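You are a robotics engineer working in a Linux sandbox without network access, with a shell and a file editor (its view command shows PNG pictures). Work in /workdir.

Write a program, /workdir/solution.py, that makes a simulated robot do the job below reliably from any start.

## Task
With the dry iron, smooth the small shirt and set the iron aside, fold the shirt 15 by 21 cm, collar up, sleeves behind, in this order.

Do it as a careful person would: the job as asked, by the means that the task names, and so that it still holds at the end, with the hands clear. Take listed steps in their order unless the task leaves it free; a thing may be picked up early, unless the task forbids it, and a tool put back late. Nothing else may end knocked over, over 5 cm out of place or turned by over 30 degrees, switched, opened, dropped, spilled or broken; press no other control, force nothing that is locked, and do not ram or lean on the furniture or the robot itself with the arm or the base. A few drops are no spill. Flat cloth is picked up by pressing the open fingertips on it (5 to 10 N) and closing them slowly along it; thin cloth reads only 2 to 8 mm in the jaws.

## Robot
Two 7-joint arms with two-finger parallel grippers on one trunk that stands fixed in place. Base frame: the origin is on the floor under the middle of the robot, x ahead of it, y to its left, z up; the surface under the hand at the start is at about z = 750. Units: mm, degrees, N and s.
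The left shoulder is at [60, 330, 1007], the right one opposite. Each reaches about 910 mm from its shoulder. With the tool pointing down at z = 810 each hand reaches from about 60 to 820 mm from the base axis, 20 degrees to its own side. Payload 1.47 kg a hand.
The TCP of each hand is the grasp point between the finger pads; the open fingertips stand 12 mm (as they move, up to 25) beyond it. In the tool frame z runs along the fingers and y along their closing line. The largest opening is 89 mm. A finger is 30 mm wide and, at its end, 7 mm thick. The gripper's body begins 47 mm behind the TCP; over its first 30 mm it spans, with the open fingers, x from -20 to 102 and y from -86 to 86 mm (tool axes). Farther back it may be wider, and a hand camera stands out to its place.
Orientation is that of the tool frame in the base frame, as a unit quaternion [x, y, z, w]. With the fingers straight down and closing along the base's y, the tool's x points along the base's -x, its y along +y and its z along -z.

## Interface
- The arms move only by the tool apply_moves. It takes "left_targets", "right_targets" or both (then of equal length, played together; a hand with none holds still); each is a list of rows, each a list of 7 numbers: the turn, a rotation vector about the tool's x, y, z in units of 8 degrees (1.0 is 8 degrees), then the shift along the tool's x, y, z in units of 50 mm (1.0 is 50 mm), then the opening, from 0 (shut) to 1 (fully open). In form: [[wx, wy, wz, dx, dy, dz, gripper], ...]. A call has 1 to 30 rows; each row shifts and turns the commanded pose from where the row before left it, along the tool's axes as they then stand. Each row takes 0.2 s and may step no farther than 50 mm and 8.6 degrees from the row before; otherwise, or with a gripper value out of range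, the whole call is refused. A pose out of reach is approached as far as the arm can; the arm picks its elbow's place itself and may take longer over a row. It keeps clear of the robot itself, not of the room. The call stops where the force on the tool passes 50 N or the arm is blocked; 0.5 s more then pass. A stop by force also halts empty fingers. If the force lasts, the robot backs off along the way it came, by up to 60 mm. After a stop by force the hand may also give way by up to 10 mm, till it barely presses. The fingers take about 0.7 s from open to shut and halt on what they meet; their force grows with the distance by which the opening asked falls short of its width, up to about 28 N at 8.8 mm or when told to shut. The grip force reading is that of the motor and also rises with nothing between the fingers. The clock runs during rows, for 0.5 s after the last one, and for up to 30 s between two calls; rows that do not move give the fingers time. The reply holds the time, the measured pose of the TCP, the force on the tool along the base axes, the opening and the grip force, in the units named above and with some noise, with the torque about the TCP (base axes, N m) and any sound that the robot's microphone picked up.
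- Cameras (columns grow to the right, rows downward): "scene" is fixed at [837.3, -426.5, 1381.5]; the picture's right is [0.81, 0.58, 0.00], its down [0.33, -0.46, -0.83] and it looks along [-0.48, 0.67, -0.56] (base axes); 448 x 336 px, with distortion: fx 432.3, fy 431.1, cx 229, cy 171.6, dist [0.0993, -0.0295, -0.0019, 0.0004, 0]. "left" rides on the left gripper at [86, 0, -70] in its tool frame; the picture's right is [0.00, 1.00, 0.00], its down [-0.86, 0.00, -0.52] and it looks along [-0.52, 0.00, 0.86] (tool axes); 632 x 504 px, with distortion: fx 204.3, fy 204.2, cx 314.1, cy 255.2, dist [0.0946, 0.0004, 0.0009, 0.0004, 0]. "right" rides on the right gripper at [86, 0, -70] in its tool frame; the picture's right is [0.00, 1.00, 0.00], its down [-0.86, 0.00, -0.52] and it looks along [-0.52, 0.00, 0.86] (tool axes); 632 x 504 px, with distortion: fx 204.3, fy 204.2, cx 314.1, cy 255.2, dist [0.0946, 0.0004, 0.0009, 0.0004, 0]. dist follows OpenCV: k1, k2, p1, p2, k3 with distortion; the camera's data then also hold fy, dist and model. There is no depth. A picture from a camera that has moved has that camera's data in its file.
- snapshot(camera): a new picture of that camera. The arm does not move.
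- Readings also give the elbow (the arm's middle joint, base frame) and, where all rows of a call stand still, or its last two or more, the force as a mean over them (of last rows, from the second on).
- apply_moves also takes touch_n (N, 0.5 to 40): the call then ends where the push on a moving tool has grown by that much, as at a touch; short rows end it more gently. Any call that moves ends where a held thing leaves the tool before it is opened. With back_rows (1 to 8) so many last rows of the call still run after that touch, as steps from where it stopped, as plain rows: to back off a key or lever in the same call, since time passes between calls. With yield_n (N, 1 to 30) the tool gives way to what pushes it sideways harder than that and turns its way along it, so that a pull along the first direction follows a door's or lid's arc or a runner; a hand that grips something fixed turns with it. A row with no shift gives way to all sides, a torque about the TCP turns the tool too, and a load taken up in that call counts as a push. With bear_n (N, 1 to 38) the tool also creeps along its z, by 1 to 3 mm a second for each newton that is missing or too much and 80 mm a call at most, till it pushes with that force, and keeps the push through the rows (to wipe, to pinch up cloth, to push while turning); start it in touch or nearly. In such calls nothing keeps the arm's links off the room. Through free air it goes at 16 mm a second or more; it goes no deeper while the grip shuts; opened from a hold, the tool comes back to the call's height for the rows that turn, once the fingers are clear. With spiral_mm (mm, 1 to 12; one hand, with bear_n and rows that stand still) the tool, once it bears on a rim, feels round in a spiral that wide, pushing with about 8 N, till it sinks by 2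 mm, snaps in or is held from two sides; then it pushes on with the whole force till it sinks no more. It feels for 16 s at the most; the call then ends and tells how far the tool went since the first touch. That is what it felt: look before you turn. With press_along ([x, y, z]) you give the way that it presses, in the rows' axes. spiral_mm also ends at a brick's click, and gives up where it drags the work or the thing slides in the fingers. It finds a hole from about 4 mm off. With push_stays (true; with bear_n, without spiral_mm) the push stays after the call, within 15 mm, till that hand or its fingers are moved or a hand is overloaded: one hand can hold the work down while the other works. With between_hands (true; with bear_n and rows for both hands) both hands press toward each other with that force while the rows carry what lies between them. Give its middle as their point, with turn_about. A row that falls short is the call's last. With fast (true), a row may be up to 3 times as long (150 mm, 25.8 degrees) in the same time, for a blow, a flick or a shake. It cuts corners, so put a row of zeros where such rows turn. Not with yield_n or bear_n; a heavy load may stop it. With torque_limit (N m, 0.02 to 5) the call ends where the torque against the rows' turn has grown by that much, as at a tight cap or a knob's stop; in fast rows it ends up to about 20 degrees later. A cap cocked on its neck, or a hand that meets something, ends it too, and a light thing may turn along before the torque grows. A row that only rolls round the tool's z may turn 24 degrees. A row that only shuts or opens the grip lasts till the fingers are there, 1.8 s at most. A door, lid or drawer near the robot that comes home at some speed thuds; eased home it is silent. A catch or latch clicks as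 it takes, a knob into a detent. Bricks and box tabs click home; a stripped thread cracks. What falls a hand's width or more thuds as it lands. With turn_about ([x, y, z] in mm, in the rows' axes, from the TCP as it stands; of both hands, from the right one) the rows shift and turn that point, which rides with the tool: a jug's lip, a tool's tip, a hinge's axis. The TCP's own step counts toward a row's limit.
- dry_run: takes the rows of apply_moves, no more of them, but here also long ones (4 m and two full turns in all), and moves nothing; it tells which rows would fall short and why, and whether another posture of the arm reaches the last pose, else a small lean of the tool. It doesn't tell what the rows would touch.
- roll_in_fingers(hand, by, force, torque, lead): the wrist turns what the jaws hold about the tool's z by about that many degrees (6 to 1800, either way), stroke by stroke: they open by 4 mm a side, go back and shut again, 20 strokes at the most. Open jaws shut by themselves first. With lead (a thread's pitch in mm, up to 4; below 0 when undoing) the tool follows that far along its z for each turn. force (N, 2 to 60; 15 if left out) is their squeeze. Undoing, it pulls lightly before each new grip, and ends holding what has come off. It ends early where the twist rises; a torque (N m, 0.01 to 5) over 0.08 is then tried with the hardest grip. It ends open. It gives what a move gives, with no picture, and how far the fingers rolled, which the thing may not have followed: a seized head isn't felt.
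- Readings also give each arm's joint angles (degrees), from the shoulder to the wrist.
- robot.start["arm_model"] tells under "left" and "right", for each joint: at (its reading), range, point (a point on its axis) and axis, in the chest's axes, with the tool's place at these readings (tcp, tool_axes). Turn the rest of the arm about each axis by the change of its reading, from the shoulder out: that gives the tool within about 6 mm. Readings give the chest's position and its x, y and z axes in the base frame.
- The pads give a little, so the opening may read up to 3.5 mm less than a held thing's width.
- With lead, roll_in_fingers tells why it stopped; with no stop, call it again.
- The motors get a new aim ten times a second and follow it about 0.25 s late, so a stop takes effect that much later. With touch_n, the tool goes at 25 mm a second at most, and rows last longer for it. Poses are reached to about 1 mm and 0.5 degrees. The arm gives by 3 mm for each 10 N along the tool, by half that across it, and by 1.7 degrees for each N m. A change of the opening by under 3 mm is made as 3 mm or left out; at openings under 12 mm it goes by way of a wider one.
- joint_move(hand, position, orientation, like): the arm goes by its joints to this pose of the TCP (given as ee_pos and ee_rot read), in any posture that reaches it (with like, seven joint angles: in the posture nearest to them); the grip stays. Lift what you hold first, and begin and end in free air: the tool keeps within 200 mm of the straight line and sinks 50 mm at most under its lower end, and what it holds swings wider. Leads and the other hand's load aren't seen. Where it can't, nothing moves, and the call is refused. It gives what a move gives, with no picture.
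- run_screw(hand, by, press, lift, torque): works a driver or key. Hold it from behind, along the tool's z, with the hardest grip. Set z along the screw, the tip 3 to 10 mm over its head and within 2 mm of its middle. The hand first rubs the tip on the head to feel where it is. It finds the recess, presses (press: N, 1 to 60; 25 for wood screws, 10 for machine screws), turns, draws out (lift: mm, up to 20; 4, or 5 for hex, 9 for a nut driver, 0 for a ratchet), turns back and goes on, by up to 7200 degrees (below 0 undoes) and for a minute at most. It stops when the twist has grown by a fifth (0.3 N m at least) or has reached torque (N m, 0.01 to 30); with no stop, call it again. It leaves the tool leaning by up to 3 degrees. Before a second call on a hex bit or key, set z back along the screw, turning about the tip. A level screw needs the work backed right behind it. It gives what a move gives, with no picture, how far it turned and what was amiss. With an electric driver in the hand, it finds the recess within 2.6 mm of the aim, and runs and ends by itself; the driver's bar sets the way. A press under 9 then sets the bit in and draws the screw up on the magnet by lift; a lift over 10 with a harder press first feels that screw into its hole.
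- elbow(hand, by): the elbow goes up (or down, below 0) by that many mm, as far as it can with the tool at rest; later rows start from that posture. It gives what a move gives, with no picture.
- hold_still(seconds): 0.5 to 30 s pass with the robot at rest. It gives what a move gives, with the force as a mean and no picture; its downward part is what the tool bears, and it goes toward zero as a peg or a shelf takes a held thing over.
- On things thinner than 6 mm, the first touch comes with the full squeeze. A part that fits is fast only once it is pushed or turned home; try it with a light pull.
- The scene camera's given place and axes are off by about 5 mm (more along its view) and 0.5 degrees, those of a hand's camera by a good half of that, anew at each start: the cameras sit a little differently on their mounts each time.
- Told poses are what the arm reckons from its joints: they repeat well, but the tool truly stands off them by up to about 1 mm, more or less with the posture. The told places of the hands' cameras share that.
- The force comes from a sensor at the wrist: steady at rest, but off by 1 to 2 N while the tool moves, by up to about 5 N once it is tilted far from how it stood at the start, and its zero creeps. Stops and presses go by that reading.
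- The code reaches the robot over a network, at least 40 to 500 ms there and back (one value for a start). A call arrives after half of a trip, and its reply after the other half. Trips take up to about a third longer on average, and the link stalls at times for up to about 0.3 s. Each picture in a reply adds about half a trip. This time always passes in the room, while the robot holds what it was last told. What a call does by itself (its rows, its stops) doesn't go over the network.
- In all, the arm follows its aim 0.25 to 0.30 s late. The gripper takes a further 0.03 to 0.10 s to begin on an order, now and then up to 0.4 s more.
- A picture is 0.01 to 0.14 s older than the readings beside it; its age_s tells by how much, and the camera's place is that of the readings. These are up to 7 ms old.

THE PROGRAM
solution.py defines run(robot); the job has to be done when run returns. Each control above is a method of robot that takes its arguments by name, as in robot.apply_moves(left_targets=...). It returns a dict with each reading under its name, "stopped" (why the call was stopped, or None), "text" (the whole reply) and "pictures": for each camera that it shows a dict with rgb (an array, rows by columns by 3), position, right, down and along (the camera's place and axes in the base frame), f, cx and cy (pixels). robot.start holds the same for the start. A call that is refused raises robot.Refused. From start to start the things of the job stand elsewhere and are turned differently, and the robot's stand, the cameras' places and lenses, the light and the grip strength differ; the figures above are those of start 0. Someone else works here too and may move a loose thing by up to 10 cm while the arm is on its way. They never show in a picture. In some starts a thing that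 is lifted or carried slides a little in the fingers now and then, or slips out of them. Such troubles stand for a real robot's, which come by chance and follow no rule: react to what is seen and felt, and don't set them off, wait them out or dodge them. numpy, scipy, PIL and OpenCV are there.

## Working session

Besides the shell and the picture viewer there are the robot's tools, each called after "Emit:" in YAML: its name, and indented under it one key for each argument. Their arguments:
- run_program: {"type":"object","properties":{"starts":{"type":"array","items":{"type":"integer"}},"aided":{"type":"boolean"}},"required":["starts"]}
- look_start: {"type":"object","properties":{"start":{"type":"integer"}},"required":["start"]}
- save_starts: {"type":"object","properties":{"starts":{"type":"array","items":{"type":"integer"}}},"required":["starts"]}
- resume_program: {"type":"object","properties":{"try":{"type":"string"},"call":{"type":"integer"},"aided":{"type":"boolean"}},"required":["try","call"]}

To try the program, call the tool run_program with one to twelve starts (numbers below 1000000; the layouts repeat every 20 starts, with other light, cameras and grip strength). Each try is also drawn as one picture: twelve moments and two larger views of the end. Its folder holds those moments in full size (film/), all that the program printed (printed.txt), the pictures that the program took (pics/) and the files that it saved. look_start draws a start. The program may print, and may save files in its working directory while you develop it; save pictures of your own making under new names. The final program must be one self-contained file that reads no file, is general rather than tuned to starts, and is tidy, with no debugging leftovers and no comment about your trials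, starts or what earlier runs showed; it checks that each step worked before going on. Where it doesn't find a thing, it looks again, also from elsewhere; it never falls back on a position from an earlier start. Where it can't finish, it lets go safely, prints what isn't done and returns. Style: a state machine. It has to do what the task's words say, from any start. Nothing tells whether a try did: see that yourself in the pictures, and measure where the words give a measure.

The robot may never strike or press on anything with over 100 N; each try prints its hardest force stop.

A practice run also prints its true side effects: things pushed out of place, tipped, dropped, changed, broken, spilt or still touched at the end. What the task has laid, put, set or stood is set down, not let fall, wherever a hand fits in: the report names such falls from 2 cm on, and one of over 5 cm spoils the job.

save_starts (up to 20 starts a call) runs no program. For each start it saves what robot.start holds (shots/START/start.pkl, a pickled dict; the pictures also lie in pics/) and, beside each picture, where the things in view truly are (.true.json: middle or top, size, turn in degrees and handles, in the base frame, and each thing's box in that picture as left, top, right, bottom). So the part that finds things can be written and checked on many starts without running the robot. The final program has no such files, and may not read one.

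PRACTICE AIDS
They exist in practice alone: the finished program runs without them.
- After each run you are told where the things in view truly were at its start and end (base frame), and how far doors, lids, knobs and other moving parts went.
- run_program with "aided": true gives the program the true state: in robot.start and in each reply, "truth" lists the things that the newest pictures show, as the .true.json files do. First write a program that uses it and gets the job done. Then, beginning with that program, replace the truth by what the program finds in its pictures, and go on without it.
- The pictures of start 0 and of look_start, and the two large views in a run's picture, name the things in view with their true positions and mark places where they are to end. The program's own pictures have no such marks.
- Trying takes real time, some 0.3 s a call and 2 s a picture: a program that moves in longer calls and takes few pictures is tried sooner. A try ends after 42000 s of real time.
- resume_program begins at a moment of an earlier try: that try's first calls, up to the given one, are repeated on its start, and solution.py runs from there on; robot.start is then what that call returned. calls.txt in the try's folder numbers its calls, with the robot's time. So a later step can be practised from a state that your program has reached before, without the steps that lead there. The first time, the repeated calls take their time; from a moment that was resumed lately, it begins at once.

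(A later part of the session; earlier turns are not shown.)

Emit:
run_program:
  starts: [1,13,12,0,2,5,6,8,14,16,18,19]
  aided: true

```text
start 1: the program ran to its end; ended at 34 s after 22 calls; force stops 0; side effects: none; picture: runs/005_start1/film.png
truly, at the start (base frame, mm): dry iron middle [618.0, 300.0, 816.0], turned 0.0 degrees; small shirt middle [504.0, -70.0, 752.0], its own corners (two of the hem, then the upper outer ends) [[347.0, -247.0, 751.0], [305.0, 57.0, 752.0], [652.0, 84.0, 753.0], [688.0, -176.0, 754.0]], the middle of its top edge [702.0, -42.0, 756.0], 100% lying open; heat dial of the iron middle [666.0, 302.0, 876.0], turned to 270.0 degrees (shut 0.0, open 270.0); socket switch middle [568.0, 422.0, 797.0], turned to 11.0 degrees (shut -11.0, open 11.0); iron rest middle [618.0, 300.0, 755.0], turned -88.0 degrees; iron plug middle [635.0, 422.0, 800.0], turned 0.0 degrees
truly, at the end (base frame, mm): dry iron middle [621.0, 297.0, 816.0], turned 0.0 degrees; small shirt middle [504.0, -70.0, 752.0], its own corners (two of the hem, then the upper outer ends) [[347.0, -247.0, 751.0], [305.0, 57.0, 752.0], [652.0, 84.0, 753.0], [688.0, -176.0, 754.0]], the middle of its top edge [702.0, -42.0, 756.0], 100% lying open; heat dial of the iron middle [669.0, 299.0, 876.0], turned to 270.0 degrees (shut 0.0, open 270.0); iron rest middle [619.0, 300.0, 755.0], turned -88.0 degrees; iron plug middle [635.0, 422.0, 800.0], turned 0.0 degrees; socket switch middle [568.0, 422.0, 797.0], turned to 11.0 degrees (shut -11.0, open 11.0); iron cord middle [935.0, 295.0, 696.0]; plastic hanger middle [750.0, 608.0, 1147.0], turned -90.0 degrees; plastic hanger middle [790.0, 608.0, 1147.0], turned -90.0 degrees
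truly, parts that move: heat dial of the iron turns from 0 (shut) to 270 (open) degrees: 270 at the start, 270 to 270 on the way, 270 at the end; socket switch turns from -11 (shut) to 11 (open) degrees: 11 at the start, 11 to 11 on the way, 11 at the end
50.0, 2.6]
  lifted {'centre': [618.0, 300.0, 866.0], 'yaw': 0.0, 'tilt': 0, 'handles': [[594.0, 302.0, 911.0]]}
[still] t=10.3 real=60 stop=None
    left [597.6, 301.4, 907.1] err [-0.4 -0.6  0.1] [0.1 0.2 0.2] F [0.7, -0.1, -8.9] T [0.04, -0.04, 0.05] gap 28.3 27.8 q [3.9, 16.1, -0.9, 106.7, 0.2, 57.0, 2.6]
   {'centre': [618.0, 300.0, 866.0], 'yaw': 0.0, 'tilt': 0, 'handles': [[594.0, 301.0, 911.0]]}
[down] t=12.8 real=86 stop=None
    left [597.9, 300.7, 857.2] err [-0.1 -1.3  1.2] [0.  0.  0.3] F [-0.4, 0.3, -6.3] T [-0.05, -0.09, 0.03] gap 28.3 28.1 q [3.9, 20.1, -0.8, 109.8, 0.3, 50.1, 2.5]
   {'centre': [618.0, 300.0, 816.0], 'yaw': 0.0, 'tilt': 0, 'handles': [[594.0, 301.0, 861.0]]}
[shut -12] t=16.3 real=105 stop=None
    left [582.6, 300.2, 857.5] err [ 0.6 -0.8  0.5] [ 0.1 -0.   0.3] F [1.5, 1.6, 0.2] T [-0.01, 0.04, -0.08] gap 28.1 28.3 q [4.0, 17.5, -0.8, 113.6, 0.2, 48.9, 2.7]
  lifted {'centre': [617.0, 299.0, 865.0], 'yaw': 0.0, 'tilt': 0, 'handles': [[593.0, 300.0, 910.0]]}
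[still] t=19.9 real=135 stop=None
    left [581.8, 300.1, 907.0] err [-0.2 -0.9  0. ] [-0.1  0.2  0.3] F [0.7, 0.0, -9.0] T [0.02, 0.09, 0.05] gap 28.1 27.8 q [4.0, 13.2, -0.8, 110.6, 0.3, 56.0, 2.8]
   {'centre': [618.0, 299.0, 866.0], 'yaw': 0.0, 'tilt': 0, 'handles': [[593.0, 300.0, 910.0]]}
[down] t=22.4 real=163 stop=None
    left [582.8, 300.0, 857.6] err [ 0.8 -1.   1.6] [-0.1  0.1  0.3] F [0.2, 0.1, -6.3] T [0.01, 0.08, 0.06] gap 28.1 28.0 q [3.9, 17.4, -0.7, 113.7, 0.4, 48.7, 2.6]
   {'centre': [618.0, 299.0, 816.0], 'yaw': 0.0, 'tilt': 0, 'handles': [[594.0, 300.0, 861.0]]}
[shut 20] t=26.3 real=183 stop=None
    left [613.5, 299.2, 857.5] err [-0.5 -0.8  0.5] [-0.1  0.1  0.3] F [0.0, 1.3, 0.3] T [-0.01, 0.02, -0.02] gap 29.5 27.6 q [3.8, 22.7, -0.7, 105.8, 0.5, 51.4, 2.5]
  lifted {'centre': [643.0, 297.0, 866.0], 'yaw': 0.0, 'tilt': 33, 'handles': [[599.0, 299.0, 891.0]]}
[still] t=30.1 real=215 stop=None
    left [613.8, 298.7, 907.0] err [-0.2 -1.3  0. ] [-0.1 -0.2  0.3] F [-0.3, 0.2, -8.8] T [-0.01, 0.15, -0.01] gap 29.5 27.7 q [3.8, 19.3, -0.7, 102.1, 0.4, 58.8, 2.6]
   {'centre': [643.0, 297.0, 865.0], 'yaw': 0.0, 'tilt': 33, 'handles': [[599.0, 299.0, 890.0]]}
[down] t=32.7 real=242 stop=None
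    left [615.3, 298.6, 859.3] err [ 1.3 -1.4  3.3] [-0.1  0.6  0.2] F [1.7, 0.2, -1.6] T [-0.01, 0.01, 0.02] gap 29.5 27.6 q [3.8, 22.6, -0.7, 105.8, 0.4, 51.0, 2.7]
   {'centre': [621.0, 297.0, 816.0], 'yaw': 0.0, 'tilt': 0, 'handles': [[597.0, 299.0, 861.0]]}

start 13: the program ran to its end; ended at 32 s after 22 calls; force stops 0; side effects: none; picture: runs/005_start13/film.png
truly, at the start (base frame, mm): dry iron middle [618.0, 250.0, 816.0], turned 0.0 degrees; small shirt middle [504.0, -120.0, 752.0], its own corners (two of the hem, then the upper outer ends) [[333.0, -284.0, 751.0], [315.0, 23.0, 751.0], [663.0, 21.0, 753.0], [679.0, -241.0, 754.0]], the middle of its top edge [704.0, -108.0, 756.0], 100% lying open; socket switch middle [568.0, 372.0, 797.0], turned to 11.0 degrees (shut -11.0, open 11.0); heat dial of the iron middle [666.0, 252.0, 876.0], turned to 270.0 degrees (shut 0.0, open 270.0); iron plug middle [635.0, 372.0, 800.0], turned 0.0 degrees; iron rest middle [618.0, 250.0, 755.0], turned -88.0 degrees
truly, at the end (base frame, mm): dry iron middle [628.0, 252.0, 816.0], turned 0.0 degrees; small shirt middle [504.0, -120.0, 752.0], its own corners (two of the hem, then the upper outer ends) [[333.0, -284.0, 751.0], [315.0, 23.0, 751.0], [663.0, 21.0, 753.0], [679.0, -241.0, 754.0]], the middle of its top edge [704.0, -108.0, 756.0], 100% lying open; heat dial of the iron middle [676.0, 254.0, 876.0], turned to 270.0 degrees (shut 0.0, open 270.0); iron rest middle [620.0, 250.0, 755.0], turned -88.0 degrees; iron plug middle [635.0, 372.0, 800.0], turned 0.0 degrees; socket switch middle [568.0, 372.0, 797.0], turned to 11.0 degrees (shut -11.0, open 11.0); iron cord middle [935.0, 241.0, 694.0]
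truly, parts that move: socket switch turns from -11 (shut) to 11 (open) degrees: 11 at the start, 11 to 11 on the way, 11 at the end; heat dial of the iron turns from 0 (shut) to 270 (open) degrees: 270 at the start, 270 to 270 on the way, 270 at the end
9.1]
  lifted {'centre': [618.0, 251.0, 867.0], 'yaw': 0.0, 'tilt': 1, 'handles': [[594.0, 252.0, 912.0]]}
[still] t=9.9 real=59 stop=None
    left [581.8, 252.6, 907.6] err [-0.2  0.6  0.6] [0.1 0.1 0. ] F [0.9, 0.3, -9.0] T [-0.02, 0.12, 0.03] gap 28.4 27.9 q [17.9, 2.5, -9.2, 134.4, -10.7, 18.7, 18.1]
   {'centre': [619.0, 251.0, 867.0], 'yaw': 0.0, 'tilt': 1, 'handles': [[594.0, 252.0, 912.0]]}
[down] t=11.8 real=84 stop=None
    left [581.7, 252.8, 856.8] err [-0.3  0.8  0.8] [0.1 0.1 0.1] F [0.1, 0.2, -7.6] T [-0.01, 0.15, 0.01] gap 28.4 27.6 q [17.6, 9.2, -9.6, 136.4, -12.2, 10.0, 19.9]
   {'centre': [619.0, 251.0, 816.0], 'yaw': 0.0, 'tilt': 0, 'handles': [[595.0, 253.0, 861.0]]}
[shut 20] t=16.1 real=114 stop=None
    left [614.3, 252.8, 858.8] err [-0.7 -0.2  1.8] [0.1 0.1 0.1] F [-2.5, -0.5, 2.4] T [-0.18, 0.01, -0.09] gap 28.8 27.9 q [15.5, 13.9, -7.7, 129.5, -8.7, 12.1, 16.5]
  lifted {'centre': [647.0, 252.0, 866.0], 'yaw': 0.0, 'tilt': 30, 'handles': [[604.0, 254.0, 893.0]]}
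[still] t=19.4 real=153 stop=None
    left [614.0, 253.3, 907.2] err [-1.   0.3  0.2] [ 0.1 -0.3  0. ] F [0.3, 0.3, -9.2] T [-0.02, 0.19, -0.02] gap 28.8 27.9 q [15.2, 7.9, -7.0, 127.4, -7.6, 20.4, 14.9]
   {'centre': [647.0, 252.0, 866.0], 'yaw': 0.0, 'tilt': 30, 'handles': [[604.0, 254.0, 893.0]]}
[down] t=21.2 real=175 stop=None
    left [615.9, 253.6, 859.8] err [0.9 0.6 3.8] [0.1 0.5 0. ] F [1.0, 0.1, -0.3] T [0.08, 0.1, 0.07] gap 28.8 27.6 q [15.4, 13.8, -7.7, 129.6, -9.3, 11.5, 17.0]
   {'centre': [628.0, 252.0, 816.0], 'yaw': 0.0, 'tilt': 0, 'handles': [[604.0, 254.0, 861.0]]}
[shut 4] t=25.3 real=205 stop=None
    left [607.5, 254.2, 858.1] err [-0.5  0.2  1.1] [-0.4  0.2  0.1] F [0.7, -0.7, 1.6] T [0.03, -0.02, 0.14] gap 28.4 27.8 q [14.6, 12.8, -6.9, 131.1, -8.3, 11.3, 15.7]
  lifted {'centre': [639.0, 253.0, 868.0], 'yaw': 0.0, 'tilt': 16, 'handles': [[603.0, 255.0, 905.0]]}
[still] t=28.4 real=241 stop=None
    left [606.7, 254.5, 907.5] err [-1.3  0.5  0.5] [ 0.  -0.2  0.4] F [0.0, 0.4, -8.9] T [-0.03, 0.11, -0.03] gap 28.4 28.4 q [14.9, 6.7, -6.8, 129.1, -8.3, 19.8, 15.2]
   {'centre': [639.0, 253.0, 868.0], 'yaw': 0.0, 'tilt': 16, 'handles': [[603.0, 254.0, 904.0]]}
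[down] t=30.3 real=267 stop=None
    left [608.5, 254.2, 859.1] err [0.5 0.2 3.1] [0.1 0.2 0.2] F [0.9, 0.2, -1.4] T [-0.14, 0.08, -0.02] gap 28.4 27.8 q [15.0, 12.8, -7.3, 130.9, -9.6, 11.5, 17.0]
   {'centre': [628.0, 252.0, 816.0], 'yaw': 0.0, 'tilt': 0, 'handles': [[604.0, 254.0, 861.0]]}

start 12: the program ran to its end; ended at 34 s after 22 calls; force stops 0; side effects: none; picture: runs/005_start12/film.png
truly, at the start (base frame, mm): dry iron middle [718.0, 350.0, 816.0], turned 0.0 degrees; small shirt middle [598.0, -20.0, 752.0], its own corners (two of the hem, then the upper outer ends) [[785.0, 124.0, 751.0], [769.0, -182.0, 751.0], [423.0, -143.0, 753.0], [436.0, 120.0, 753.0]], the middle of its top edge [397.0, -10.0, 756.0], 100% lying open; heat dial of the iron middle [766.0, 352.0, 876.0], turned to 270.0 degrees (shut 0.0, open 270.0); socket switch middle [668.0, 472.0, 797.0], turned to 11.0 degrees (shut -11.0, open 11.0); iron rest middle [718.0, 350.0, 755.0], turned -88.0 degrees; iron plug middle [735.0, 472.0, 800.0], turned 0.0 degrees
truly, at the end (base frame, mm): dry iron middle [716.0, 351.0, 816.0], turned 1.0 degrees; small shirt middle [598.0, -20.0, 752.0], its own corners (two of the hem, then the upper outer ends) [[785.0, 124.0, 751.0], [769.0, -182.0, 751.0], [423.0, -143.0, 753.0], [436.0, 120.0, 753.0]], the middle of its top edge [397.0, -10.0, 756.0], 100% lying open; heat dial of the iron middle [764.0, 353.0, 876.0], turned to 270.0 degrees (shut 0.0, open 270.0); iron rest middle [718.0, 350.0, 755.0], turned -88.0 degrees; socket switch middle [668.0, 472.0, 797.0], turned to 11.0 degrees (shut -11.0, open 11.0); iron plug middle [735.0, 472.0, 800.0], turned 0.0 degrees; iron cord middle [1033.0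, 343.0, 699.0]
truly, parts that move: heat dial of the iron turns from 0 (shut) to 270 (open) degrees: 270 at the start, 270 to 270 on the way, 270 at the end; socket switch turns from -11 (shut) to 11 (open) degrees: 11 at the start, 11 to 11 on the way, 11 at the end
.0]
  lifted {'centre': [719.0, 351.0, 865.0], 'yaw': 0.0, 'tilt': 1, 'handles': [[695.0, 352.0, 910.0]]}
[still] t=10.6 real=60 stop=None
    left [698.1, 352.1, 896.3] err [ 0.1  0.1 -0.7] [-0.2  0.1 -0.3] F [0.3, -0.1, -9.0] T [0.02, -0.06, 0.04] gap 28.1 24.7 q [-2.0, 36.7, -0.1, 77.1, 0.3, 66.1, -1.9]
   {'centre': [719.0, 351.0, 865.0], 'yaw': 0.0, 'tilt': 1, 'handles': [[695.0, 352.0, 910.0]]}
[down] t=13.0 real=88 stop=None
    left [698.0, 351.4, 847.1] err [ 0.  -0.6  1.1] [-0.2 -0.2 -0.2] F [0.7, 0.0, -4.9] T [0.0, 0.21, -0.01] gap 28.1 24.8 q [-2.0, 39.7, -0.1, 80.3, 0.3, 60.2, -2.0]
   {'centre': [719.0, 350.0, 816.0], 'yaw': 0.0, 'tilt': 0, 'handles': [[695.0, 352.0, 861.0]]}
[shut -12] t=16.3 real=104 stop=None
    left [682.5, 351.0, 846.2] err [-0.5 -1.  -0.8] [-0.2 -0.1 -0.2] F [0.1, 0.3, -0.4] T [0.0, -0.06, 0.0] gap 28.7 23.7 q [-2.0, 36.5, -0.1, 85.8, 0.3, 57.8, -2.0]
  lifted {'centre': [719.0, 351.0, 865.0], 'yaw': 0.0, 'tilt': 0, 'handles': [[695.0, 353.0, 910.0]]}
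[still] t=19.9 real=140 stop=None
    left [682.3, 351.9, 896.3] err [-0.7 -0.1 -0.7] [-0.3  0.  -0.3] F [0.4, -0.2, -9.3] T [0.04, 0.08, 0.04] gap 28.1 24.5 q [-2.1, 33.3, -0.1, 82.6, 0.4, 64.1, -2.0]
   {'centre': [719.0, 351.0, 865.0], 'yaw': 0.0, 'tilt': 0, 'handles': [[695.0, 352.0, 910.0]]}
[down] t=22.2 real=165 stop=None
    left [682.8, 351.5, 846.9] err [-0.2 -0.5  0.9] [-0.3  0.  -0.2] F [0.6, -0.2, -6.9] T [0.03, 0.16, 0.0] gap 28.1 24.3 q [-2.1, 36.4, 0.0, 85.9, 0.4, 57.7, -2.1]
   {'centre': [719.0, 351.0, 816.0], 'yaw': 0.0, 'tilt': 0, 'handles': [[695.0, 352.0, 861.0]]}
[shut -24] t=26.1 real=190 stop=None
    left [670.8, 351.2, 848.4] err [-0.2 -0.8  1.4] [-0.3  0.3 -0.3] F [3.1, -0.5, 1.5] T [0.0, 0.06, 0.03] gap 28.4 25.6 q [-2.0, 33.8, -0.1, 90.1, 0.4, 55.8, -2.0]
  lifted {'centre': [700.0, 350.0, 847.0], 'yaw': 1.0, 'tilt': 18, 'handles': [[692.0, 352.0, 897.0]]}
[still] t=29.6 real=227 stop=None
    left [671.1, 351.2, 896.8] err [ 0.1 -0.8 -0.2] [-0.3  0.2 -0.5] F [0.9, -0.3, -8.2] T [0.0, -0.16, 0.06] gap 28.4 24.5 q [-2.0, 30.7, -0.1, 86.7, 0.4, 62.4, -1.9]
   {'centre': [700.0, 350.0, 846.0], 'yaw': 0.0, 'tilt': 18, 'handles': [[691.0, 352.0, 897.0]]}
[down] t=31.9 real=252 stop=None
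    left [671.3, 351.6, 849.7] err [ 0.3 -0.4  3.7] [-0.2  0.2 -0.3] F [-3.4, -0.1, 1.1] T [0.04, -0.06, 0.03] gap 28.4 24.8 q [-2.0, 33.8, -0.1, 89.8, 0.4, 56.2, -2.0]
   {'centre': [716.0, 351.0, 816.0], 'yaw': 1.0, 'tilt': 0, 'handles': [[692.0, 352.0, 861.0]]}

start 0: the program ran to its end; ended at 12 s after 24 calls; force stops 0; side effects: none; picture: runs/005_start0/film.png
truly, at the start (base frame, mm): dry iron middle [618.0, 350.0, 816.0], turned 0.0 degrees; small shirt middle [498.0, -21.0, 752.0], its own corners (two of the hem, then the upper outer ends) [[651.0, 159.0, 751.0], [699.0, -144.0, 751.0], [352.0, -177.0, 753.0], [311.0, 83.0, 753.0]], the middle of its top edge [299.0, -52.0, 756.0], 100% lying open; socket switch middle [568.0, 472.0, 797.0], turned to 11.0 degrees (shut -11.0, open 11.0); heat dial of the iron middle [666.0, 352.0, 876.0], turned to 270.0 degrees (shut 0.0, open 270.0); iron plug middle [635.0, 472.0, 800.0], turned 0.0 degrees; iron rest middle [618.0, 350.0, 755.0], turned -88.0 degrees; plastic hanger middle [750.0, 658.0, 1147.0], turned -90.0 degrees; handkerchief middle [626.0, -376.0, 751.0], its own corners [[501.0, -245.0, 751.0], [492.0, -483.0, 752.0], [734.0, -496.0, 752.0], [744.0, -259.0, 751.0]], 100% lying open
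truly, at the end (base frame, mm): dry iron middle [618.0, 350.0, 816.0], turned 0.0 degrees; small shirt middle [498.0, -21.0, 752.0], its own corners (two of the hem, then the upper outer ends) [[651.0, 159.0, 751.0], [699.0, -144.0, 751.0], [352.0, -177.0, 753.0], [311.0, 83.0, 753.0]], the middle of its top edge [299.0, -52.0, 756.0], 100% lying open; socket switch middle [568.0, 472.0, 797.0], turned to 11.0 degrees (shut -11.0, open 11.0); ironing basin middle [369.0, -535.0, 780.0], turned -91.0 degrees; heat dial of the iron middle [666.0, 352.0, 876.0], turned to 270.0 degrees (shut 0.0, open 270.0); iron rest middle [618.0, 350.0, 755.0], turned -88.0 degrees; handkerchief middle [626.0, -376.0, 751.0], its own corners [[501.0, -245.0, 751.0], [492.0, -483.0, 752.0], [734.0, -496.0, 752.0], [744.0, -259.0, 751.0]], 100% lying open; iron plug middle [635.0, 472.0, 800.0], turned 0.0 degrees; yellow duster middle [564.0, -600.0, 753.0], its own corners [[495.0, -526.0, 753.0], [492.0, -664.0, 754.0], [629.0, -672.0, 753.0], [632.0, -534.0, 755.0]], 100% lying open
truly, parts that move: socket switch turns from -11 (shut) to 11 (open) degrees: 11 at the start, 11 to 11 on the way, 11 at the end; heat dial of the iron turns from 0 (shut) to 270 (open) degrees: 270 at the start, 270 to 270 on the way, 270 at the end
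], 'pictures': {}}
   rad 0 0 0 0 -> right hand would fall short: row 2 (row 2: the arm would meet the other arm; short by 57.0 mm and 0.0 degrees; another posture of the arm reaches the last pose)
   rad 0 0 20 0 -> every row is in reach
   rad 0 0 35 0 -> every row is in reach
   rad 0 0 20 20 -> left hand would fall short: row 4, 5 (row 4: the arm would meet the other arm; short by 46.0 mm and 0.0 degrees; another posture of the arm reaches the last pose) | right hand would fall short: row 6 (row 6: the arm would meet the other arm; short by 32.0 mm and 0.0 degrees; another posture of the arm reaches the last pose)
   rad 0 0 35 25 -> left hand would fall short: row 3, 4, 5, 6 (row 3: the arm would meet the other arm; short by 44.0 mm and 0.0 degrees; another posture of the arm reaches the last pose)
   sw 30 0 20 0 -> every row is in reach
   sw 30 0 35 0 -> every row is in reach
   sw 30 30 35 25 -> left hand would fall short: row 4 (row 4: the arm would meet the other arm; short by 68.0 mm and 0.0 degrees; another posture of the arm reaches the last pose)
   sw 15 15 35 25 -> left hand would fall short: row 3, 4, 5 (row 3: the arm would meet the other arm; short by 40.0 mm and 0.0 degrees; another posture of the arm reaches the last pose)
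   back 130 0 0 0 -> left hand would fall short: row 1 (row 1: the arm would meet the other arm; short by 12.0 mm and 4.0 degrees; another posture of the arm reaches the last pose) | right hand would fall short: row 2 (row 2: the arm would meet the other arm; short by 48.0 mm and 0.0 degrees; another posture of the arm reaches the last pose)
   back 130 0 0 20 -> left hand would fall short: row 1, 2 (row 1: the arm would meet the other arm; short by 89.0 mm and 29.0 degrees; another posture of the arm reaches the last pose) | right hand would fall short: row 2 (row 2: the arm would meet the other arm; short by 32.0 mm and 0.0 degrees; another posture of the arm reaches the last pose)
side 1 {'right': (array([416., 161.]), 606), 'left': (array([627., 132.]), 601)}
   rad 0 0 0 0 -> every row is in reach
   rad 0 0 20 0 -> every row is in reach
   rad 0 0 35 0 -> every row is in reach
   rad 0 0 20 20 -> every row is in reach
   rad 0 0 35 25 -> every row is in reach
   sw 30 0 20 0 -> every row is in reach
   sw 30 0 35 0 -> every row is in reach
   sw 30 30 35 25 -> every row is in reach
   sw 15 15 35 25 -> every row is in reach
   back 130 0 0 0 -> every row is in reach
   back 130 0 0 20 -> every row is in reach

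start 2: the program ran to its end; ended at 13 s after 24 calls; force stops 0; side effects: none; picture: runs/005_start2/film.png
truly, at the start (base frame, mm): dry iron middle [568.0, 250.0, 816.0], turned 0.0 degrees; small shirt middle [448.0, -120.0, 752.0], its own corners (two of the hem, then the upper outer ends) [[632.0, 27.0, 751.0], [621.0, -280.0, 752.0], [275.0, -245.0, 753.0], [284.0, 17.0, 753.0]], the middle of its top edge [247.0, -113.0, 756.0], 100% lying open; heat dial of the iron middle [616.0, 252.0, 876.0], turned to 270.0 degrees (shut 0.0, open 270.0); socket switch middle [518.0, 372.0, 797.0], turned to 11.0 degrees (shut -11.0, open 11.0); iron plug middle [585.0, 372.0, 800.0], turned 0.0 degrees; iron rest middle [568.0, 250.0, 755.0], turned -88.0 degrees
truly, at the end (base frame, mm): dry iron middle [568.0, 250.0, 816.0], turned 0.0 degrees; small shirt middle [448.0, -120.0, 752.0], its own corners (two of the hem, then the upper outer ends) [[632.0, 27.0, 751.0], [621.0, -280.0, 752.0], [275.0, -245.0, 753.0], [284.0, 17.0, 753.0]], the middle of its top edge [247.0, -113.0, 756.0], 100% lying open; socket switch middle [518.0, 372.0, 797.0], turned to 11.0 degrees (shut -11.0, open 11.0); heat dial of the iron middle [616.0, 252.0, 876.0], turned to 270.0 degrees (shut 0.0, open 270.0); iron plug middle [585.0, 372.0, 800.0], turned 0.0 degrees; iron rest middle [568.0, 250.0, 755.0], turned -88.0 degrees; handkerchief middle [576.0, -476.0, 751.0], its own corners [[451.0, -345.0, 751.0], [442.0, -583.0, 752.0], [684.0, -596.0, 752.0], [694.0, -359.0, 751.0]], 100% lying open; ironing basin middle [313.0, -640.0, 780.0], turned -95.0 degrees; plastic hanger middle [700.0, 558.0, 1147.0], turned -90.0 degrees
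truly, parts that move: heat dial of the iron turns from 0 (shut) to 270 (open) degrees: 270 at the start, 270 to 270 on the way, 270 at the end; socket switch turns from -11 (shut) to 11 (open) degrees: 11 at the start, 11 to 11 on the way, 11 at the end
erchief', 'centre': [576.0, -476.0, 751.0], 'corners': [[694.0, -359.0, 751.0], [451.0, -345.0, 751.0], [442.0, -583.0, 752.0], [684.0, -596.0, 752.0]], 'top_z': 753.0, 'own_corners': [[451.0, -345.0, 751.0], [442.0, -583.0, 752.0], [684.0, -596.0, 752.0], [694.0, -359.0, 751.0]], 'lies_open': 1.0}, {'name': 'ironing basin', 'centre': [313.0, -640.0, 780.0], 'size': [290.0, 220.0, 60.0], 'yaw': -95.0, 'tilt': 0, 'foot_top_z': [750.0, 810.0]}, {'name': 'plastic hanger', 'centre': [700.0, 558.0, 1147.0], 'size': [370.0, 7.0, 208.0], 'yaw': -90.0, 'tilt': 0, 'foot_top_z': [1043.0, 1251.0]}], 'pictures': {}}
   rad 0 0 0 0 -> left hand would fall short: row 3 (row 3: the arm would meet the other arm; short by 10.0 mm and 0.0 degrees; another posture of the arm reaches the last pose)
   rad 0 0 20 0 -> every row is in reach
   rad 0 0 35 0 -> every row is in reach
   rad 0 0 20 20 -> left hand would fall short: row 4, 5, 6 (row 4: the arm would meet the other arm; short by 48.0 mm and 0.0 degrees; another posture of the arm reaches the last pose)
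   rad 0 0 35 25 -> left hand would fall short: row 3, 4, 5, 6 (row 3: the arm would meet the other arm; short by 46.0 mm and 0.0 degrees; another posture of the arm reaches the last pose)
   sw 30 0 20 0 -> every row is in reach
   sw 30 0 35 0 -> every row is in reach
   sw 30 30 35 25 -> every row is in reach
   sw 15 15 35 25 -> left hand would fall short: row 3, 4, 5 (row 3: the arm would meet the other arm; short by 37.0 mm and 0.0 degrees; another posture of the arm reaches the last pose)
   back 130 0 0 0 -> left hand would fall short: row 1, 2, 3, 4, 5 (row 1: joint 7 at its end (1 is at the shoulder); short by 75.0 mm and 22.0 degrees; another posture of the arm reaches the last pose)
   back 130 0 0 20 -> left hand would fall short: row 1, 2, 3, 4, 5 (row 1: the arm would meet the other arm; short by 114.0 mm and 32.0 degrees; another posture of the arm reaches the last pose)
side 1 {'right': (array([401.,  74.]), 529), 'left': (array([603.,   4.]), 633)}
   rad 0 0 0 0 -> every row is in reach
   rad 0 0 20 0 -> every row is in reach
   rad 0 0 35 0 -> every row is in reach
   rad 0 0 20 20 -> every row is in reach
   rad 0 0 35 25 -> every row is in reach
   sw 30 0 20 0 -> every row is in reach
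   sw 30 0 35 0 -> every row is in reach
   sw 30 30 35 25 -> every row is in reach
   sw 15 15 35 25 -> every row is in reach
   back 130 0 0 0 -> every row is in reach
   back 130 0 0 20 -> every row is in reach

start 5: the program ran to its end; ended at 13 s after 24 calls; force stops 0; side effects: none; picture: runs/005_start5/film.png
truly, at the start (base frame, mm): dry iron middle [768.0, 250.0, 816.0], turned 0.0 degrees; small shirt middle [654.0, -120.0, 752.0], its own corners (two of the hem, then the upper outer ends) [[509.0, -306.0, 751.0], [447.0, -5.0, 751.0], [792.0, 43.0, 754.0], [845.0, -215.0, 754.0]], the middle of its top edge [850.0, -79.0, 756.0], 100% lying open
truly, at the end (base frame, mm): dry iron middle [768.0, 250.0, 816.0], turned 0.0 degrees; small shirt middle [654.0, -120.0, 752.0], its own corners (two of the hem, then the upper outer ends) [[509.0, -306.0, 751.0], [447.0, -5.0, 751.0], [792.0, 43.0, 754.0], [845.0, -215.0, 754.0]], the middle of its top edge [850.0, -79.0, 756.0], 100% lying open; socket switch middle [718.0, 372.0, 797.0], turned to 11.0 degrees (shut -11.0, open 11.0); ironing basin middle [512.0, -628.0, 780.0], turned -88.0 degrees; iron plug middle [785.0, 372.0, 800.0], turned 0.0 degrees; iron rest middle [768.0, 250.0, 755.0], turned -88.0 degrees; heat dial of the iron middle [816.0, 252.0, 876.0], turned to 270.0 degrees (shut 0.0, open 270.0)
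truly, parts that move: socket switch turns from -11 (shut) to 11 (open) degrees: 11 at the start, 11 to 11 on the way, 11 at the end; heat dial of the iron turns from 0 (shut) to 270 (open) degrees: 270 at the start, 270 to 270 on the way, 270 at the end
> every row is in reach
   sw 15 15 35 25 -> every row is in reach
   back 130 0 0 0 -> left hand would fall short: row 1, 2, 3, 4 (row 1: the arm is stretched; short by 58.0 mm and 16.0 degrees; another posture of the arm reaches the last pose) | right hand would fall short: row 6 (row 6: the arm would meet the other arm; short by 50.0 mm and 0.0 degrees; another posture of the arm reaches the last pose)
   back 130 0 0 20 -> left hand would fall short: row 1, 2, 3, 4 (row 1: the arm is stretched; short by 58.0 mm and 16.0 degrees; another posture of the arm reaches the last pose) | right hand would fall short: row 4 (row 4: the arm would meet the other arm; short by 50.0 mm and 0.0 degrees; another posture of the arm reaches the last pose)
side 1 {'right': (array([479., -23.]), 520), 'left': (array([667.,  79.]), 656)}
   rad 0 0 0 0 -> left hand would fall short: row 4, 5, 6 (row 4: the arm is stretched; short by 23.0 mm and 0.0 degrees; no clear posture reaches the last pose from here)
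   rad 0 0 20 0 -> left hand would fall short: row 4, 5, 6 (row 4: the arm is stretched; short by 23.0 mm and 0.0 degrees; no clear posture reaches the last pose from here)
   rad 0 0 35 0 -> left hand would fall short: row 4, 5, 6 (row 4: the arm is stretched; short by 23.0 mm and 0.0 degrees; no clear posture reaches the last pose from here)
   rad 0 0 20 20 -> left hand would fall short: row 6 (row 6: the arm is stretched; short by 22.0 mm and 0.0 degrees; no clear posture reaches the last pose from here; it does with the tool turned by [-12.0, -28.0, 0.0] degrees about the base axes)
   rad 0 0 35 25 -> every row is in reach
   sw 30 0 20 0 -> left hand would fall short: row 4, 5, 6 (row 4: the arm is stretched; short by 23.0 mm and 0.0 degrees; no clear posture reaches the last pose from here)
   sw 30 0 35 0 -> left hand would fall short: row 4, 5, 6 (row 4: the arm is stretched; short by 23.0 mm and 0.0 degrees; no clear posture reaches the last pose from here)
   sw 30 30 35 25 -> every row is in reach
   sw 15 15 35 25 -> every row is in reach
   back 130 0 0 0 -> left hand would fall short: row 4, 5, 6 (row 4: the arm is stretched; short by 23.0 mm and 0.0 degrees; no clear posture reaches the last pose from here)
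   back 130 0 0 20 -> left hand would fall short: row 6 (row 6: the arm is stretched; short by 22.0 mm and 0.0 degrees; no clear posture reaches the last pose from here; it does with the tool turned by [-12.0, -28.0, 0.0] degrees about the base axes)

start 6: the program ran to its end; ended at 10 s after 24 calls; force stops 0; side effects: none; picture: runs/005_start6/film.png
truly, at the start (base frame, mm): dry iron middle [768.0, 400.0, 816.0], turned 0.0 degrees; small shirt middle [648.0, 30.0, 752.0], its own corners (two of the hem, then the upper outer ends) [[851.0, 150.0, 751.0], [797.0, -152.0, 751.0], [459.0, -70.0, 753.0], [505.0, 189.0, 754.0]], the middle of its top edge [450.0, 66.0, 756.0], 100% lying open
truly, at the end (base frame, mm): dry iron middle [768.0, 400.0, 816.0], turned 0.0 degrees; small shirt middle [648.0, 30.0, 752.0], its own corners (two of the hem, then the upper outer ends) [[851.0, 150.0, 751.0], [797.0, -152.0, 751.0], [459.0, -70.0, 753.0], [505.0, 189.0, 754.0]], the middle of its top edge [450.0, 66.0, 756.0], 100% lying open; ironing basin middle [517.0, -458.0, 780.0], turned -87.0 degrees; socket switch middle [718.0, 522.0, 797.0], turned to 11.0 degrees (shut -11.0, open 11.0); handkerchief middle [776.0, -326.0, 751.0], its own corners [[651.0, -195.0, 751.0], [642.0, -433.0, 752.0], [884.0, -446.0, 752.0], [894.0, -209.0, 751.0]], 100% lying open; iron rest middle [768.0, 400.0, 755.0], turned -88.0 degrees
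truly, parts that move: socket switch turns from -11 (shut) to 11 (open) degrees: 11 at the start, 11 to 11 on the way, 11 at the end
ees; another posture of the arm reaches the last pose) | right hand would fall short: row 3, 4, 5 (row 3: the arm would meet the other arm; short by 12.0 mm and 0.0 degrees; another posture of the arm reaches the last pose)
   rad 0 0 35 25 -> left hand would fall short: row 6 (row 6: the arm would meet the other arm; short by 37.0 mm and 0.0 degrees; another posture of the arm reaches the last pose) | right hand would fall short: row 3, 4, 5, 6 (row 3: the arm would meet the other arm; short by 36.0 mm and 0.0 degrees; another posture of the arm reaches the last pose
   sw 30 0 20 0 -> left hand would fall short: row 1, 2, 3, 4, 5, 6 (row 1: the arm is stretched; short by 72.0 mm and 0.0 degrees; no clear posture reaches the last pose from here) | right hand would fall short: row 1, 2 (row 1: the arm would meet the other arm; short by 15.0 mm and 2.0 degrees; another posture of the arm reaches the last pose)
   sw 30 0 35 0 -> left hand would fall short: row 1, 2, 3, 4, 5, 6 (row 1: the arm is stretched; short by 72.0 mm and 0.0 degrees; no clear posture reaches the last pose from here)
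   sw 30 30 35 25 -> left hand would fall short: row 5 (row 5: the arm would meet the other arm; short by 30.0 mm and 0.0 degrees; another posture of the arm reaches the last pose) | right hand would fall short: row 4, 5 (row 4: the arm would meet the other arm; short by 83.0 mm and 0.0 degrees; another posture of the arm reaches the last pose)
   sw 15 15 35 25 -> left hand would fall short: row 5 (row 5: the arm would meet the other arm; short by 12.0 mm and 0.0 degrees; another posture of the arm reaches the last pose) | right hand would fall short: row 3, 4, 5 (row 3: the arm would meet the other arm; short by 40.0 mm and 0.0 degrees; another posture of the arm reaches the last pose)
   back 130 0 0 0 -> left hand would fall short: row 1, 2, 3, 4, 5, 6 (row 1: the arm is stretched; short by 72.0 mm and 0.0 degrees; no clear posture reaches the last pose from here) | right hand would fall short: row 1, 2, 3, 4 (row 1: the arm is stretched; short by 89.0 mm and 24.0 degrees; another posture of the arm reaches the last pose)
   back 130 0 0 20 -> left hand would fall short: row 1 (row 1: the arm would meet the other arm; short by 37.0 mm and 2.0 degrees; another posture of the arm reaches the last pose) | right hand would fall short: row 1, 2, 3, 4 (row 1: the arm would meet the other arm; short by 114.0 mm and 32.0 degrees; another posture of the arm reaches the last po

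start 8: the program ran to its end; ended at 14 s after 24 calls; force stops 0; side effects: none; picture: runs/005_start8/film.png
truly, at the start (base frame, mm): dry iron middle [668.0, 400.0, 816.0], turned 0.0 degrees; small shirt middle [548.0, 30.0, 752.0], its own corners (two of the hem, then the upper outer ends) [[733.0, 176.0, 751.0], [721.0, -131.0, 751.0], [374.0, -95.0, 753.0], [385.0, 168.0, 754.0]], the middle of its top edge [347.0, 38.0, 756.0], 100% lying open; socket switch middle [618.0, 522.0, 797.0], turned to 11.0 degrees (shut -11.0, open 11.0); heat dial of the iron middle [716.0, 402.0, 876.0], turned to 270.0 degrees (shut 0.0, open 270.0); iron plug middle [685.0, 522.0, 800.0], turned 0.0 degrees; iron rest middle [668.0, 400.0, 755.0], turned -88.0 degrees
truly, at the end (base frame, mm): dry iron middle [668.0, 400.0, 816.0], turned 0.0 degrees; small shirt middle [548.0, 30.0, 752.0], its own corners (two of the hem, then the upper outer ends) [[733.0, 176.0, 751.0], [721.0, -131.0, 751.0], [374.0, -95.0, 753.0], [385.0, 168.0, 754.0]], the middle of its top edge [347.0, 38.0, 756.0], 100% lying open; ironing basin middle [415.0, -486.0, 780.0], turned -95.0 degrees; handkerchief middle [676.0, -326.0, 751.0], its own corners [[551.0, -195.0, 751.0], [542.0, -433.0, 752.0], [784.0, -446.0, 752.0], [794.0, -209.0, 751.0]], 100% lying open; heat dial of the iron middle [716.0, 402.0, 876.0], turned to 270.0 degrees (shut 0.0, open 270.0); socket switch middle [618.0, 522.0, 797.0], turned to 11.0 degrees (shut -11.0, open 11.0); iron rest middle [668.0, 400.0, 755.0], turned -88.0 degrees; yellow duster middle [614.0, -550.0, 753.0], its own corners [[545.0, -476.0, 753.0], [542.0, -614.0, 754.0], [679.0, -622.0, 753.0], [683.0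, -484.0, 755.0]], 100% lying open; iron plug middle [685.0, 522.0, 800.0], turned 0.0 degrees
truly, parts that move: socket switch turns from -11 (shut) to 11 (open) degrees: 11 at the start, 11 to 11 on the way, 11 at the end; heat dial of the iron turns from 0 (shut) to 270 (open) degrees: 270 at the start, 270 to 270 on the way, 270 at the end
another posture of the arm reaches the last pose)
   back 130 0 0 0 -> every row is in reach
   back 130 0 0 20 -> left hand would fall short: row 1, 2 (row 1: the arm would meet the other arm; short by 40.0 mm and 14.0 degrees; another posture of the arm reaches the last pose)
side 1 {'right': (array([503., 224.]), 709), 'left': (array([704., 154.]), 668)}
   rad 0 0 0 0 -> left hand would fall short: row 1 (row 1: the arm would meet the other arm; short by 22.0 mm and 0.0 degrees; another posture of the arm reaches the last pose) | right hand would fall short: row 1, 2 (row 1: the arm would meet the other arm; short by 12.0 mm and 1.0 degrees; another posture of the arm reaches the last pose)
   rad 0 0 20 0 -> every row is in reach
   rad 0 0 35 0 -> every row is in reach
   rad 0 0 20 20 -> left hand would fall short: row 6 (row 6: the arm would meet the other arm; short by 35.0 mm and 0.0 degrees; another posture of the arm reaches the last pose) | right hand would fall short: row 4, 5, 6 (row 4: the arm would meet the other arm; short by 57.0 mm and 0.0 degrees; another posture of the arm reaches the last pose)
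   rad 0 0 35 25 -> left hand would fall short: row 5 (row 5: the arm would meet the other arm; short by 32.0 mm and 0.0 degrees; another posture of the arm reaches the last pose) | right hand would fall short: row 3, 4, 5 (row 3: the arm would meet the other arm; short by 49.0 mm and 0.0 degrees; another posture of the arm reaches the last pose)
   sw 30 0 20 0 -> every row is in reach
   sw 30 0 35 0 -> every row is in reach
   sw 30 30 35 25 -> every row is in reach
   sw 15 15 35 25 -> right hand would fall short: row 3, 4, 5 (row 3: the arm would meet the other arm; short by 43.0 mm and 0.0 degrees; another posture of the arm reaches the last pose)
   back 130 0 0 0 -> left hand would fall short: row 6 (row 6: joint 1 at its end (1 is at the shoulder); short by 16.0 mm and 0.0 degrees; another posture of the arm reaches the last pose) | right hand would fall short: row 1, 2 (row 1: the arm would meet the other arm; short by 27.0 mm and 9.0 degrees; another posture of the arm reaches the last p
   back 130 0 0 20 -> left hand would fall short: row 2, 3 (row 2: the arm would meet the other arm; short by 9.0 mm and 0.0 degrees; another posture of the arm reaches the last pose) | right hand would fall short: row 1, 2 (row 1: the arm would meet the other arm; short by 53.0 mm and 17.0 degrees; another posture of the arm reaches the last pose)

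start 14: the program ran to its end; ended at 14 s after 24 calls; force stops 0; side effects: none; picture: runs/005_start14/film.png
truly, at the start (base frame, mm): dry iron middle [718.0, 250.0, 816.0], turned 0.0 degrees; small shirt middle [598.0, -120.0, 752.0], its own corners (two of the hem, then the upper outer ends) [[799.0, 5.0, 751.0], [751.0, -299.0, 751.0], [411.0, -224.0, 753.0], [452.0, 36.0, 753.0]], the middle of its top edge [399.0, -89.0, 756.0], 100% lying open
truly, at the end (base frame, mm): dry iron middle [718.0, 250.0, 816.0], turned 0.0 degrees; small shirt middle [598.0, -120.0, 752.0], its own corners (two of the hem, then the upper outer ends) [[799.0, 5.0, 751.0], [751.0, -299.0, 751.0], [411.0, -224.0, 753.0], [452.0, 36.0, 753.0]], the middle of its top edge [399.0, -89.0, 756.0], 100% lying open; socket switch middle [668.0, 372.0, 797.0], turned to 11.0 degrees (shut -11.0, open 11.0); ironing basin middle [467.0, -611.0, 780.0], turned -92.0 degrees; iron plug middle [735.0, 372.0, 800.0], turned 0.0 degrees; iron rest middle [718.0, 250.0, 755.0], turned -88.0 degrees; heat dial of the iron middle [766.0, 252.0, 876.0], turned to 270.0 degrees (shut 0.0, open 270.0); handkerchief middle [726.0, -476.0, 751.0], its own corners [[601.0, -345.0, 751.0], [592.0, -583.0, 752.0], [834.0, -596.0, 752.0], [844.0, -359.0, 751.0]], 100% lying open
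truly, parts that move: socket switch turns from -11 (shut) to 11 (open) degrees: 11 at the start, 11 to 11 on the way, 11 at the end; heat dial of the iron turns from 0 (shut) to 270 (open) degrees: 270 at the start, 270 to 270 on the way, 270 at the end
3, 4, 5, 6 (row 1: the arm is stretched; short by 75.0 mm and 2.0 degrees; no clear posture reaches the last pose from here)
   rad 0 0 20 20 -> left hand would fall short: row 5, 6 (row 5: the arm is stretched; short by 41.0 mm and 0.0 degrees; no clear posture reaches the last pose from here; it does with the tool turned by [-13.0, -27.0, 0.0] degrees about the base axes) | right hand would fall short: row 4, 5 (row 4: the arm would meet the other arm; short by 82.0 mm
   rad 0 0 35 25 -> left hand would fall short: row 6 (row 6: the arm would meet the other arm; short by 37.0 mm and 0.0 degrees; no clear posture reaches the last pose from here; it does with the tool turned by [-13.0, -27.0, 0.0] degrees about the base axes) | right hand would fall short: row 3, 4, 5, 6 (row 3: the arm would meet the other arm; s
   sw 30 0 20 0 -> left hand would fall short: row 1, 2, 3, 4, 5, 6 (row 1: the arm is stretched; short by 75.0 mm and 2.0 degrees; no clear posture reaches the last pose from here)
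   sw 30 0 35 0 -> left hand would fall short: row 1, 2, 3, 4, 5, 6 (row 1: the arm is stretched; short by 75.0 mm and 2.0 degrees; no clear posture reaches the last pose from here)
   sw 30 30 35 25 -> left hand would fall short: row 5, 6 (row 5: the arm is stretched; short by 17.0 mm and 0.0 degrees; no clear posture reaches the last pose from here; it does with the tool turned by [-7.0, -28.0, 9.0] degrees about the base axes)
   sw 15 15 35 25 -> left hand would fall short: row 5, 6 (row 5: the arm would meet the other arm; short by 32.0 mm and 0.0 degrees; no clear posture reaches the last pose from here; it does with the tool turned by [-20.0, -23.0, 0.0] degrees about the base axes) | right hand would fall short: row 3, 4, 5 (row 3: the arm would meet the other arm; s
   back 130 0 0 0 -> left hand would fall short: row 1, 2, 3, 4, 5, 6 (row 1: the arm is stretched; short by 75.0 mm and 3.0 degrees; no clear posture reaches the last pose from here) | right hand would fall short: row 1, 2, 3, 4 (row 1: the arm would meet the other arm; short by 51.0 mm and 19.0 degrees; another posture of the arm reaches the last 
   back 130 0 0 20 -> left hand would fall short: row 1, 4, 5, 6 (row 1: the arm would meet the other arm; short by 61.0 mm and 3.0 degrees; no clear posture reaches the last pose from here; it does with the tool turned by [-13.0, -27.0, 0.0] degrees about the base axes) | right hand would fall short: row 1 (row 1: the arm would meet the other arm; s

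start 16: the program ran to its end; ended at 13 s after 24 calls; force stops 0; side effects: none; picture: runs/005_start16/film.png
truly, at the start (base frame, mm): dry iron middle [668.0, 201.0, 816.0], turned 0.0 degrees; small shirt middle [548.0, -170.0, 752.0], its own corners (two of the hem, then the upper outer ends) [[738.0, -30.0, 751.0], [715.0, -336.0, 751.0], [370.0, -289.0, 753.0], [390.0, -26.0, 753.0]], the middle of its top edge [347.0, -155.0, 756.0], 100% lying open; heat dial of the iron middle [716.0, 202.0, 876.0], turned to 270.0 degrees (shut 0.0, open 270.0); socket switch middle [618.0, 322.0, 797.0], turned to 11.0 degrees (shut -11.0, open 11.0); iron plug middle [685.0, 322.0, 800.0], turned 0.0 degrees; iron rest middle [668.0, 200.0, 755.0], turned -88.0 degrees
truly, at the end (base frame, mm): dry iron middle [668.0, 201.0, 816.0], turned 0.0 degrees; small shirt middle [548.0, -170.0, 752.0], its own corners (two of the hem, then the upper outer ends) [[738.0, -30.0, 751.0], [715.0, -336.0, 751.0], [370.0, -289.0, 753.0], [390.0, -26.0, 753.0]], the middle of its top edge [347.0, -155.0, 756.0], 100% lying open; socket switch middle [618.0, 322.0, 797.0], turned to 11.0 degrees (shut -11.0, open 11.0); iron plug middle [685.0, 322.0, 800.0], turned 0.0 degrees; heat dial of the iron middle [716.0, 202.0, 876.0], turned to 270.0 degrees (shut 0.0, open 270.0); iron rest middle [668.0, 200.0, 755.0], turned -88.0 degrees; ironing basin middle [405.0, -657.0, 780.0], turned -89.0 degrees; handkerchief middle [676.0, -526.0, 751.0], its own corners [[551.0, -395.0, 751.0], [542.0, -633.0, 752.0], [785.0, -646.0, 752.0], [794.0, -408.0, 751.0]], 100% lying open
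truly, parts that move: heat dial of the iron turns from 0 (shut) to 270 (open) degrees: 270 at the start, 270 to 270 on the way, 270 at the end; socket switch turns from -11 (shut) to 11 (open) degrees: 11 at the start, 11 to 11 on the way, 11 at the end
e other arm; short by 12.0 mm and 0.0 degrees; another posture of the arm reaches the last pose)
   sw 15 15 35 25 -> left hand would fall short: row 3, 4, 5 (row 3: the arm would meet the other arm; short by 42.0 mm and 0.0 degrees; another posture of the arm reaches the last pose) | right hand would fall short: row 5 (row 5: the arm would meet the other arm; short by 37.0 mm and 0.0 degrees; another posture of the arm reaches the last pose)
   back 130 0 0 0 -> left hand would fall short: row 1, 2, 3, 4 (row 1: the arm is stretched; short by 101.0 mm and 27.0 degrees; another posture of the arm reaches the last pose)
   back 130 0 0 20 -> left hand would fall short: row 1, 2, 3, 4 (row 1: the arm would meet the other arm; short by 115.0 mm and 31.0 degrees; another posture of the arm reaches the last pose)
side 1 {'right': (array([509.,  26.]), 573), 'left': (array([708., -51.]), 752)}
   rad 0 0 0 0 -> left hand would fall short: row 1, 2, 3, 4, 5, 6 (row 1: the arm is stretched; short by 38.0 mm and 2.0 degrees; no clear posture reaches the last pose from here)
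   rad 0 0 20 0 -> left hand would fall short: row 1, 2, 3, 4, 5, 6 (row 1: the arm is stretched; short by 38.0 mm and 2.0 degrees; no clear posture reaches the last pose from here)
   rad 0 0 35 0 -> left hand would fall short: row 1, 2, 3, 4, 5, 6 (row 1: the arm is stretched; short by 38.0 mm and 2.0 degrees; no clear posture reaches the last pose from here)
   rad 0 0 20 20 -> right hand would fall short: row 4 (row 4: the arm would meet the other arm; short by 80.0 mm and 0.0 degrees; another posture of the arm reaches the last pose)
   rad 0 0 35 25 -> left hand would fall short: row 4, 5, 6 (row 4: joint 1 at its end (1 is at the shoulder); short by 27.0 mm and 0.0 degrees; another posture of the arm reaches the last pose)
   sw 30 0 20 0 -> left hand would fall short: row 1, 2, 3, 4, 5, 6 (row 1: the arm is stretched; short by 38.0 mm and 2.0 degrees; no clear posture reaches the last pose from here)
   sw 30 0 35 0 -> left hand would fall short: row 1, 2, 3, 4, 5, 6 (row 1: the arm is stretched; short by 38.0 mm and 2.0 degrees; no clear posture reaches the last pose from here)
   sw 30 30 35 25 -> every row is in reach
   sw 15 15 35 25 -> every row is in reach
   back 130 0 0 0 -> left hand would fall short: row 1, 2, 3, 4, 5, 6 (row 1: the arm is stretched; short by 38.0 mm and 1.0 degrees; no clear posture reaches the last pose from here)
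   back 130 0 0 20 -> every row is in reach

start 18: the program ran to its end; ended at 10 s after 24 calls; force stops 0; side effects: none; picture: runs/005_start18/film.png
truly, at the start (base frame, mm): dry iron middle [768.0, 400.0, 816.0], turned 0.0 degrees; small shirt middle [654.0, 29.0, 752.0], its own corners (two of the hem, then the upper outer ends) [[449.0, -89.0, 751.0], [505.0, 213.0, 751.0], [843.0, 128.0, 753.0], [795.0, -130.0, 753.0]], the middle of its top edge [851.0, -7.0, 756.0], 100% lying open; heat dial of the iron middle [816.0, 402.0, 876.0], turned to 270.0 degrees (shut 0.0, open 270.0); socket switch middle [718.0, 522.0, 797.0], turned to 11.0 degrees (shut -11.0, open 11.0); iron rest middle [768.0, 400.0, 755.0], turned -88.0 degrees
truly, at the end (base frame, mm): dry iron middle [768.0, 400.0, 816.0], turned 0.0 degrees; small shirt middle [654.0, 29.0, 752.0], its own corners (two of the hem, then the upper outer ends) [[449.0, -89.0, 751.0], [505.0, 213.0, 751.0], [843.0, 128.0, 753.0], [795.0, -130.0, 753.0]], the middle of its top edge [851.0, -7.0, 756.0], 100% lying open; ironing basin middle [506.0, -473.0, 780.0], turned -88.0 degrees; socket switch middle [718.0, 522.0, 797.0], turned to 11.0 degrees (shut -11.0, open 11.0); handkerchief middle [776.0, -326.0, 751.0], its own corners [[651.0, -195.0, 751.0], [642.0, -433.0, 752.0], [884.0, -446.0, 752.0], [894.0, -209.0, 751.0]], 100% lying open; iron rest middle [768.0, 400.0, 755.0], turned -88.0 degrees
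truly, parts that move: heat dial of the iron turns from 0 (shut) to 270 (open) degrees: 270 at the start, 270 to 270 on the way, 270 at the end; socket switch turns from -11 (shut) to 11 (open) degrees: 11 at the start, 11 to 11 on the way, 11 at the end
 short by 41.0 mm and 0.0 degrees; no clear posture reaches the last pose from here; it does with the tool turned by [26.0, -15.0, 0.0] degrees about the base axes)
   sw 30 30 35 25 -> every row is in reach
   sw 15 15 35 25 -> every row is in reach
   back 130 0 0 0 -> right hand would fall short: row 5, 6 (row 5: the arm is stretched; short by 41.0 mm and 0.0 degrees; no clear posture reaches the last pose from here; it does with the tool turned by [26.0, -15.0, 0.0] degrees about the base axes)
   back 130 0 0 20 -> every row is in reach
side 1 {'right': (array([528., 185.]), 696), 'left': (array([740., 209.]), 691)}
   rad 0 0 0 0 -> left hand would fall short: row 5, 6 (row 5: the arm would meet the other arm; short by 39.0 mm and 0.0 degrees; no clear posture reaches the last pose from here; it does with the tool turned by [-3.0, -15.0, 0.0] degrees about the base axes)
   rad 0 0 20 0 -> left hand would fall short: row 6 (row 6: the arm is stretched; short by 11.0 mm and 0.0 degrees; no clear posture reaches the last pose from here; it does with the tool turned by [-3.0, -15.0, 0.0] degrees about the base axes)
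   rad 0 0 35 0 -> left hand would fall short: row 6 (row 6: the arm is stretched; short by 11.0 mm and 0.0 degrees; no clear posture reaches the last pose from here; it does with the tool turned by [-3.0, -15.0, 0.0] degrees about the base axes)
   rad 0 0 20 20 -> every row is in reach
   rad 0 0 35 25 -> every row is in reach
   sw 30 0 20 0 -> left hand would fall short: row 6 (row 6: the arm is stretched; short by 21.0 mm and 0.0 degrees; no clear posture reaches the last pose from here; it does with the tool turned by [-3.0, -15.0, 0.0] degrees about the base axes)
   sw 30 0 35 0 -> left hand would fall short: row 6 (row 6: the arm is stretched; short by 11.0 mm and 0.0 degrees; no clear posture reaches the last pose from here; it does with the tool turned by [-3.0, -15.0, 0.0] degrees about the base axes)
   sw 30 30 35 25 -> every row is in reach
   sw 15 15 35 25 -> every row is in reach
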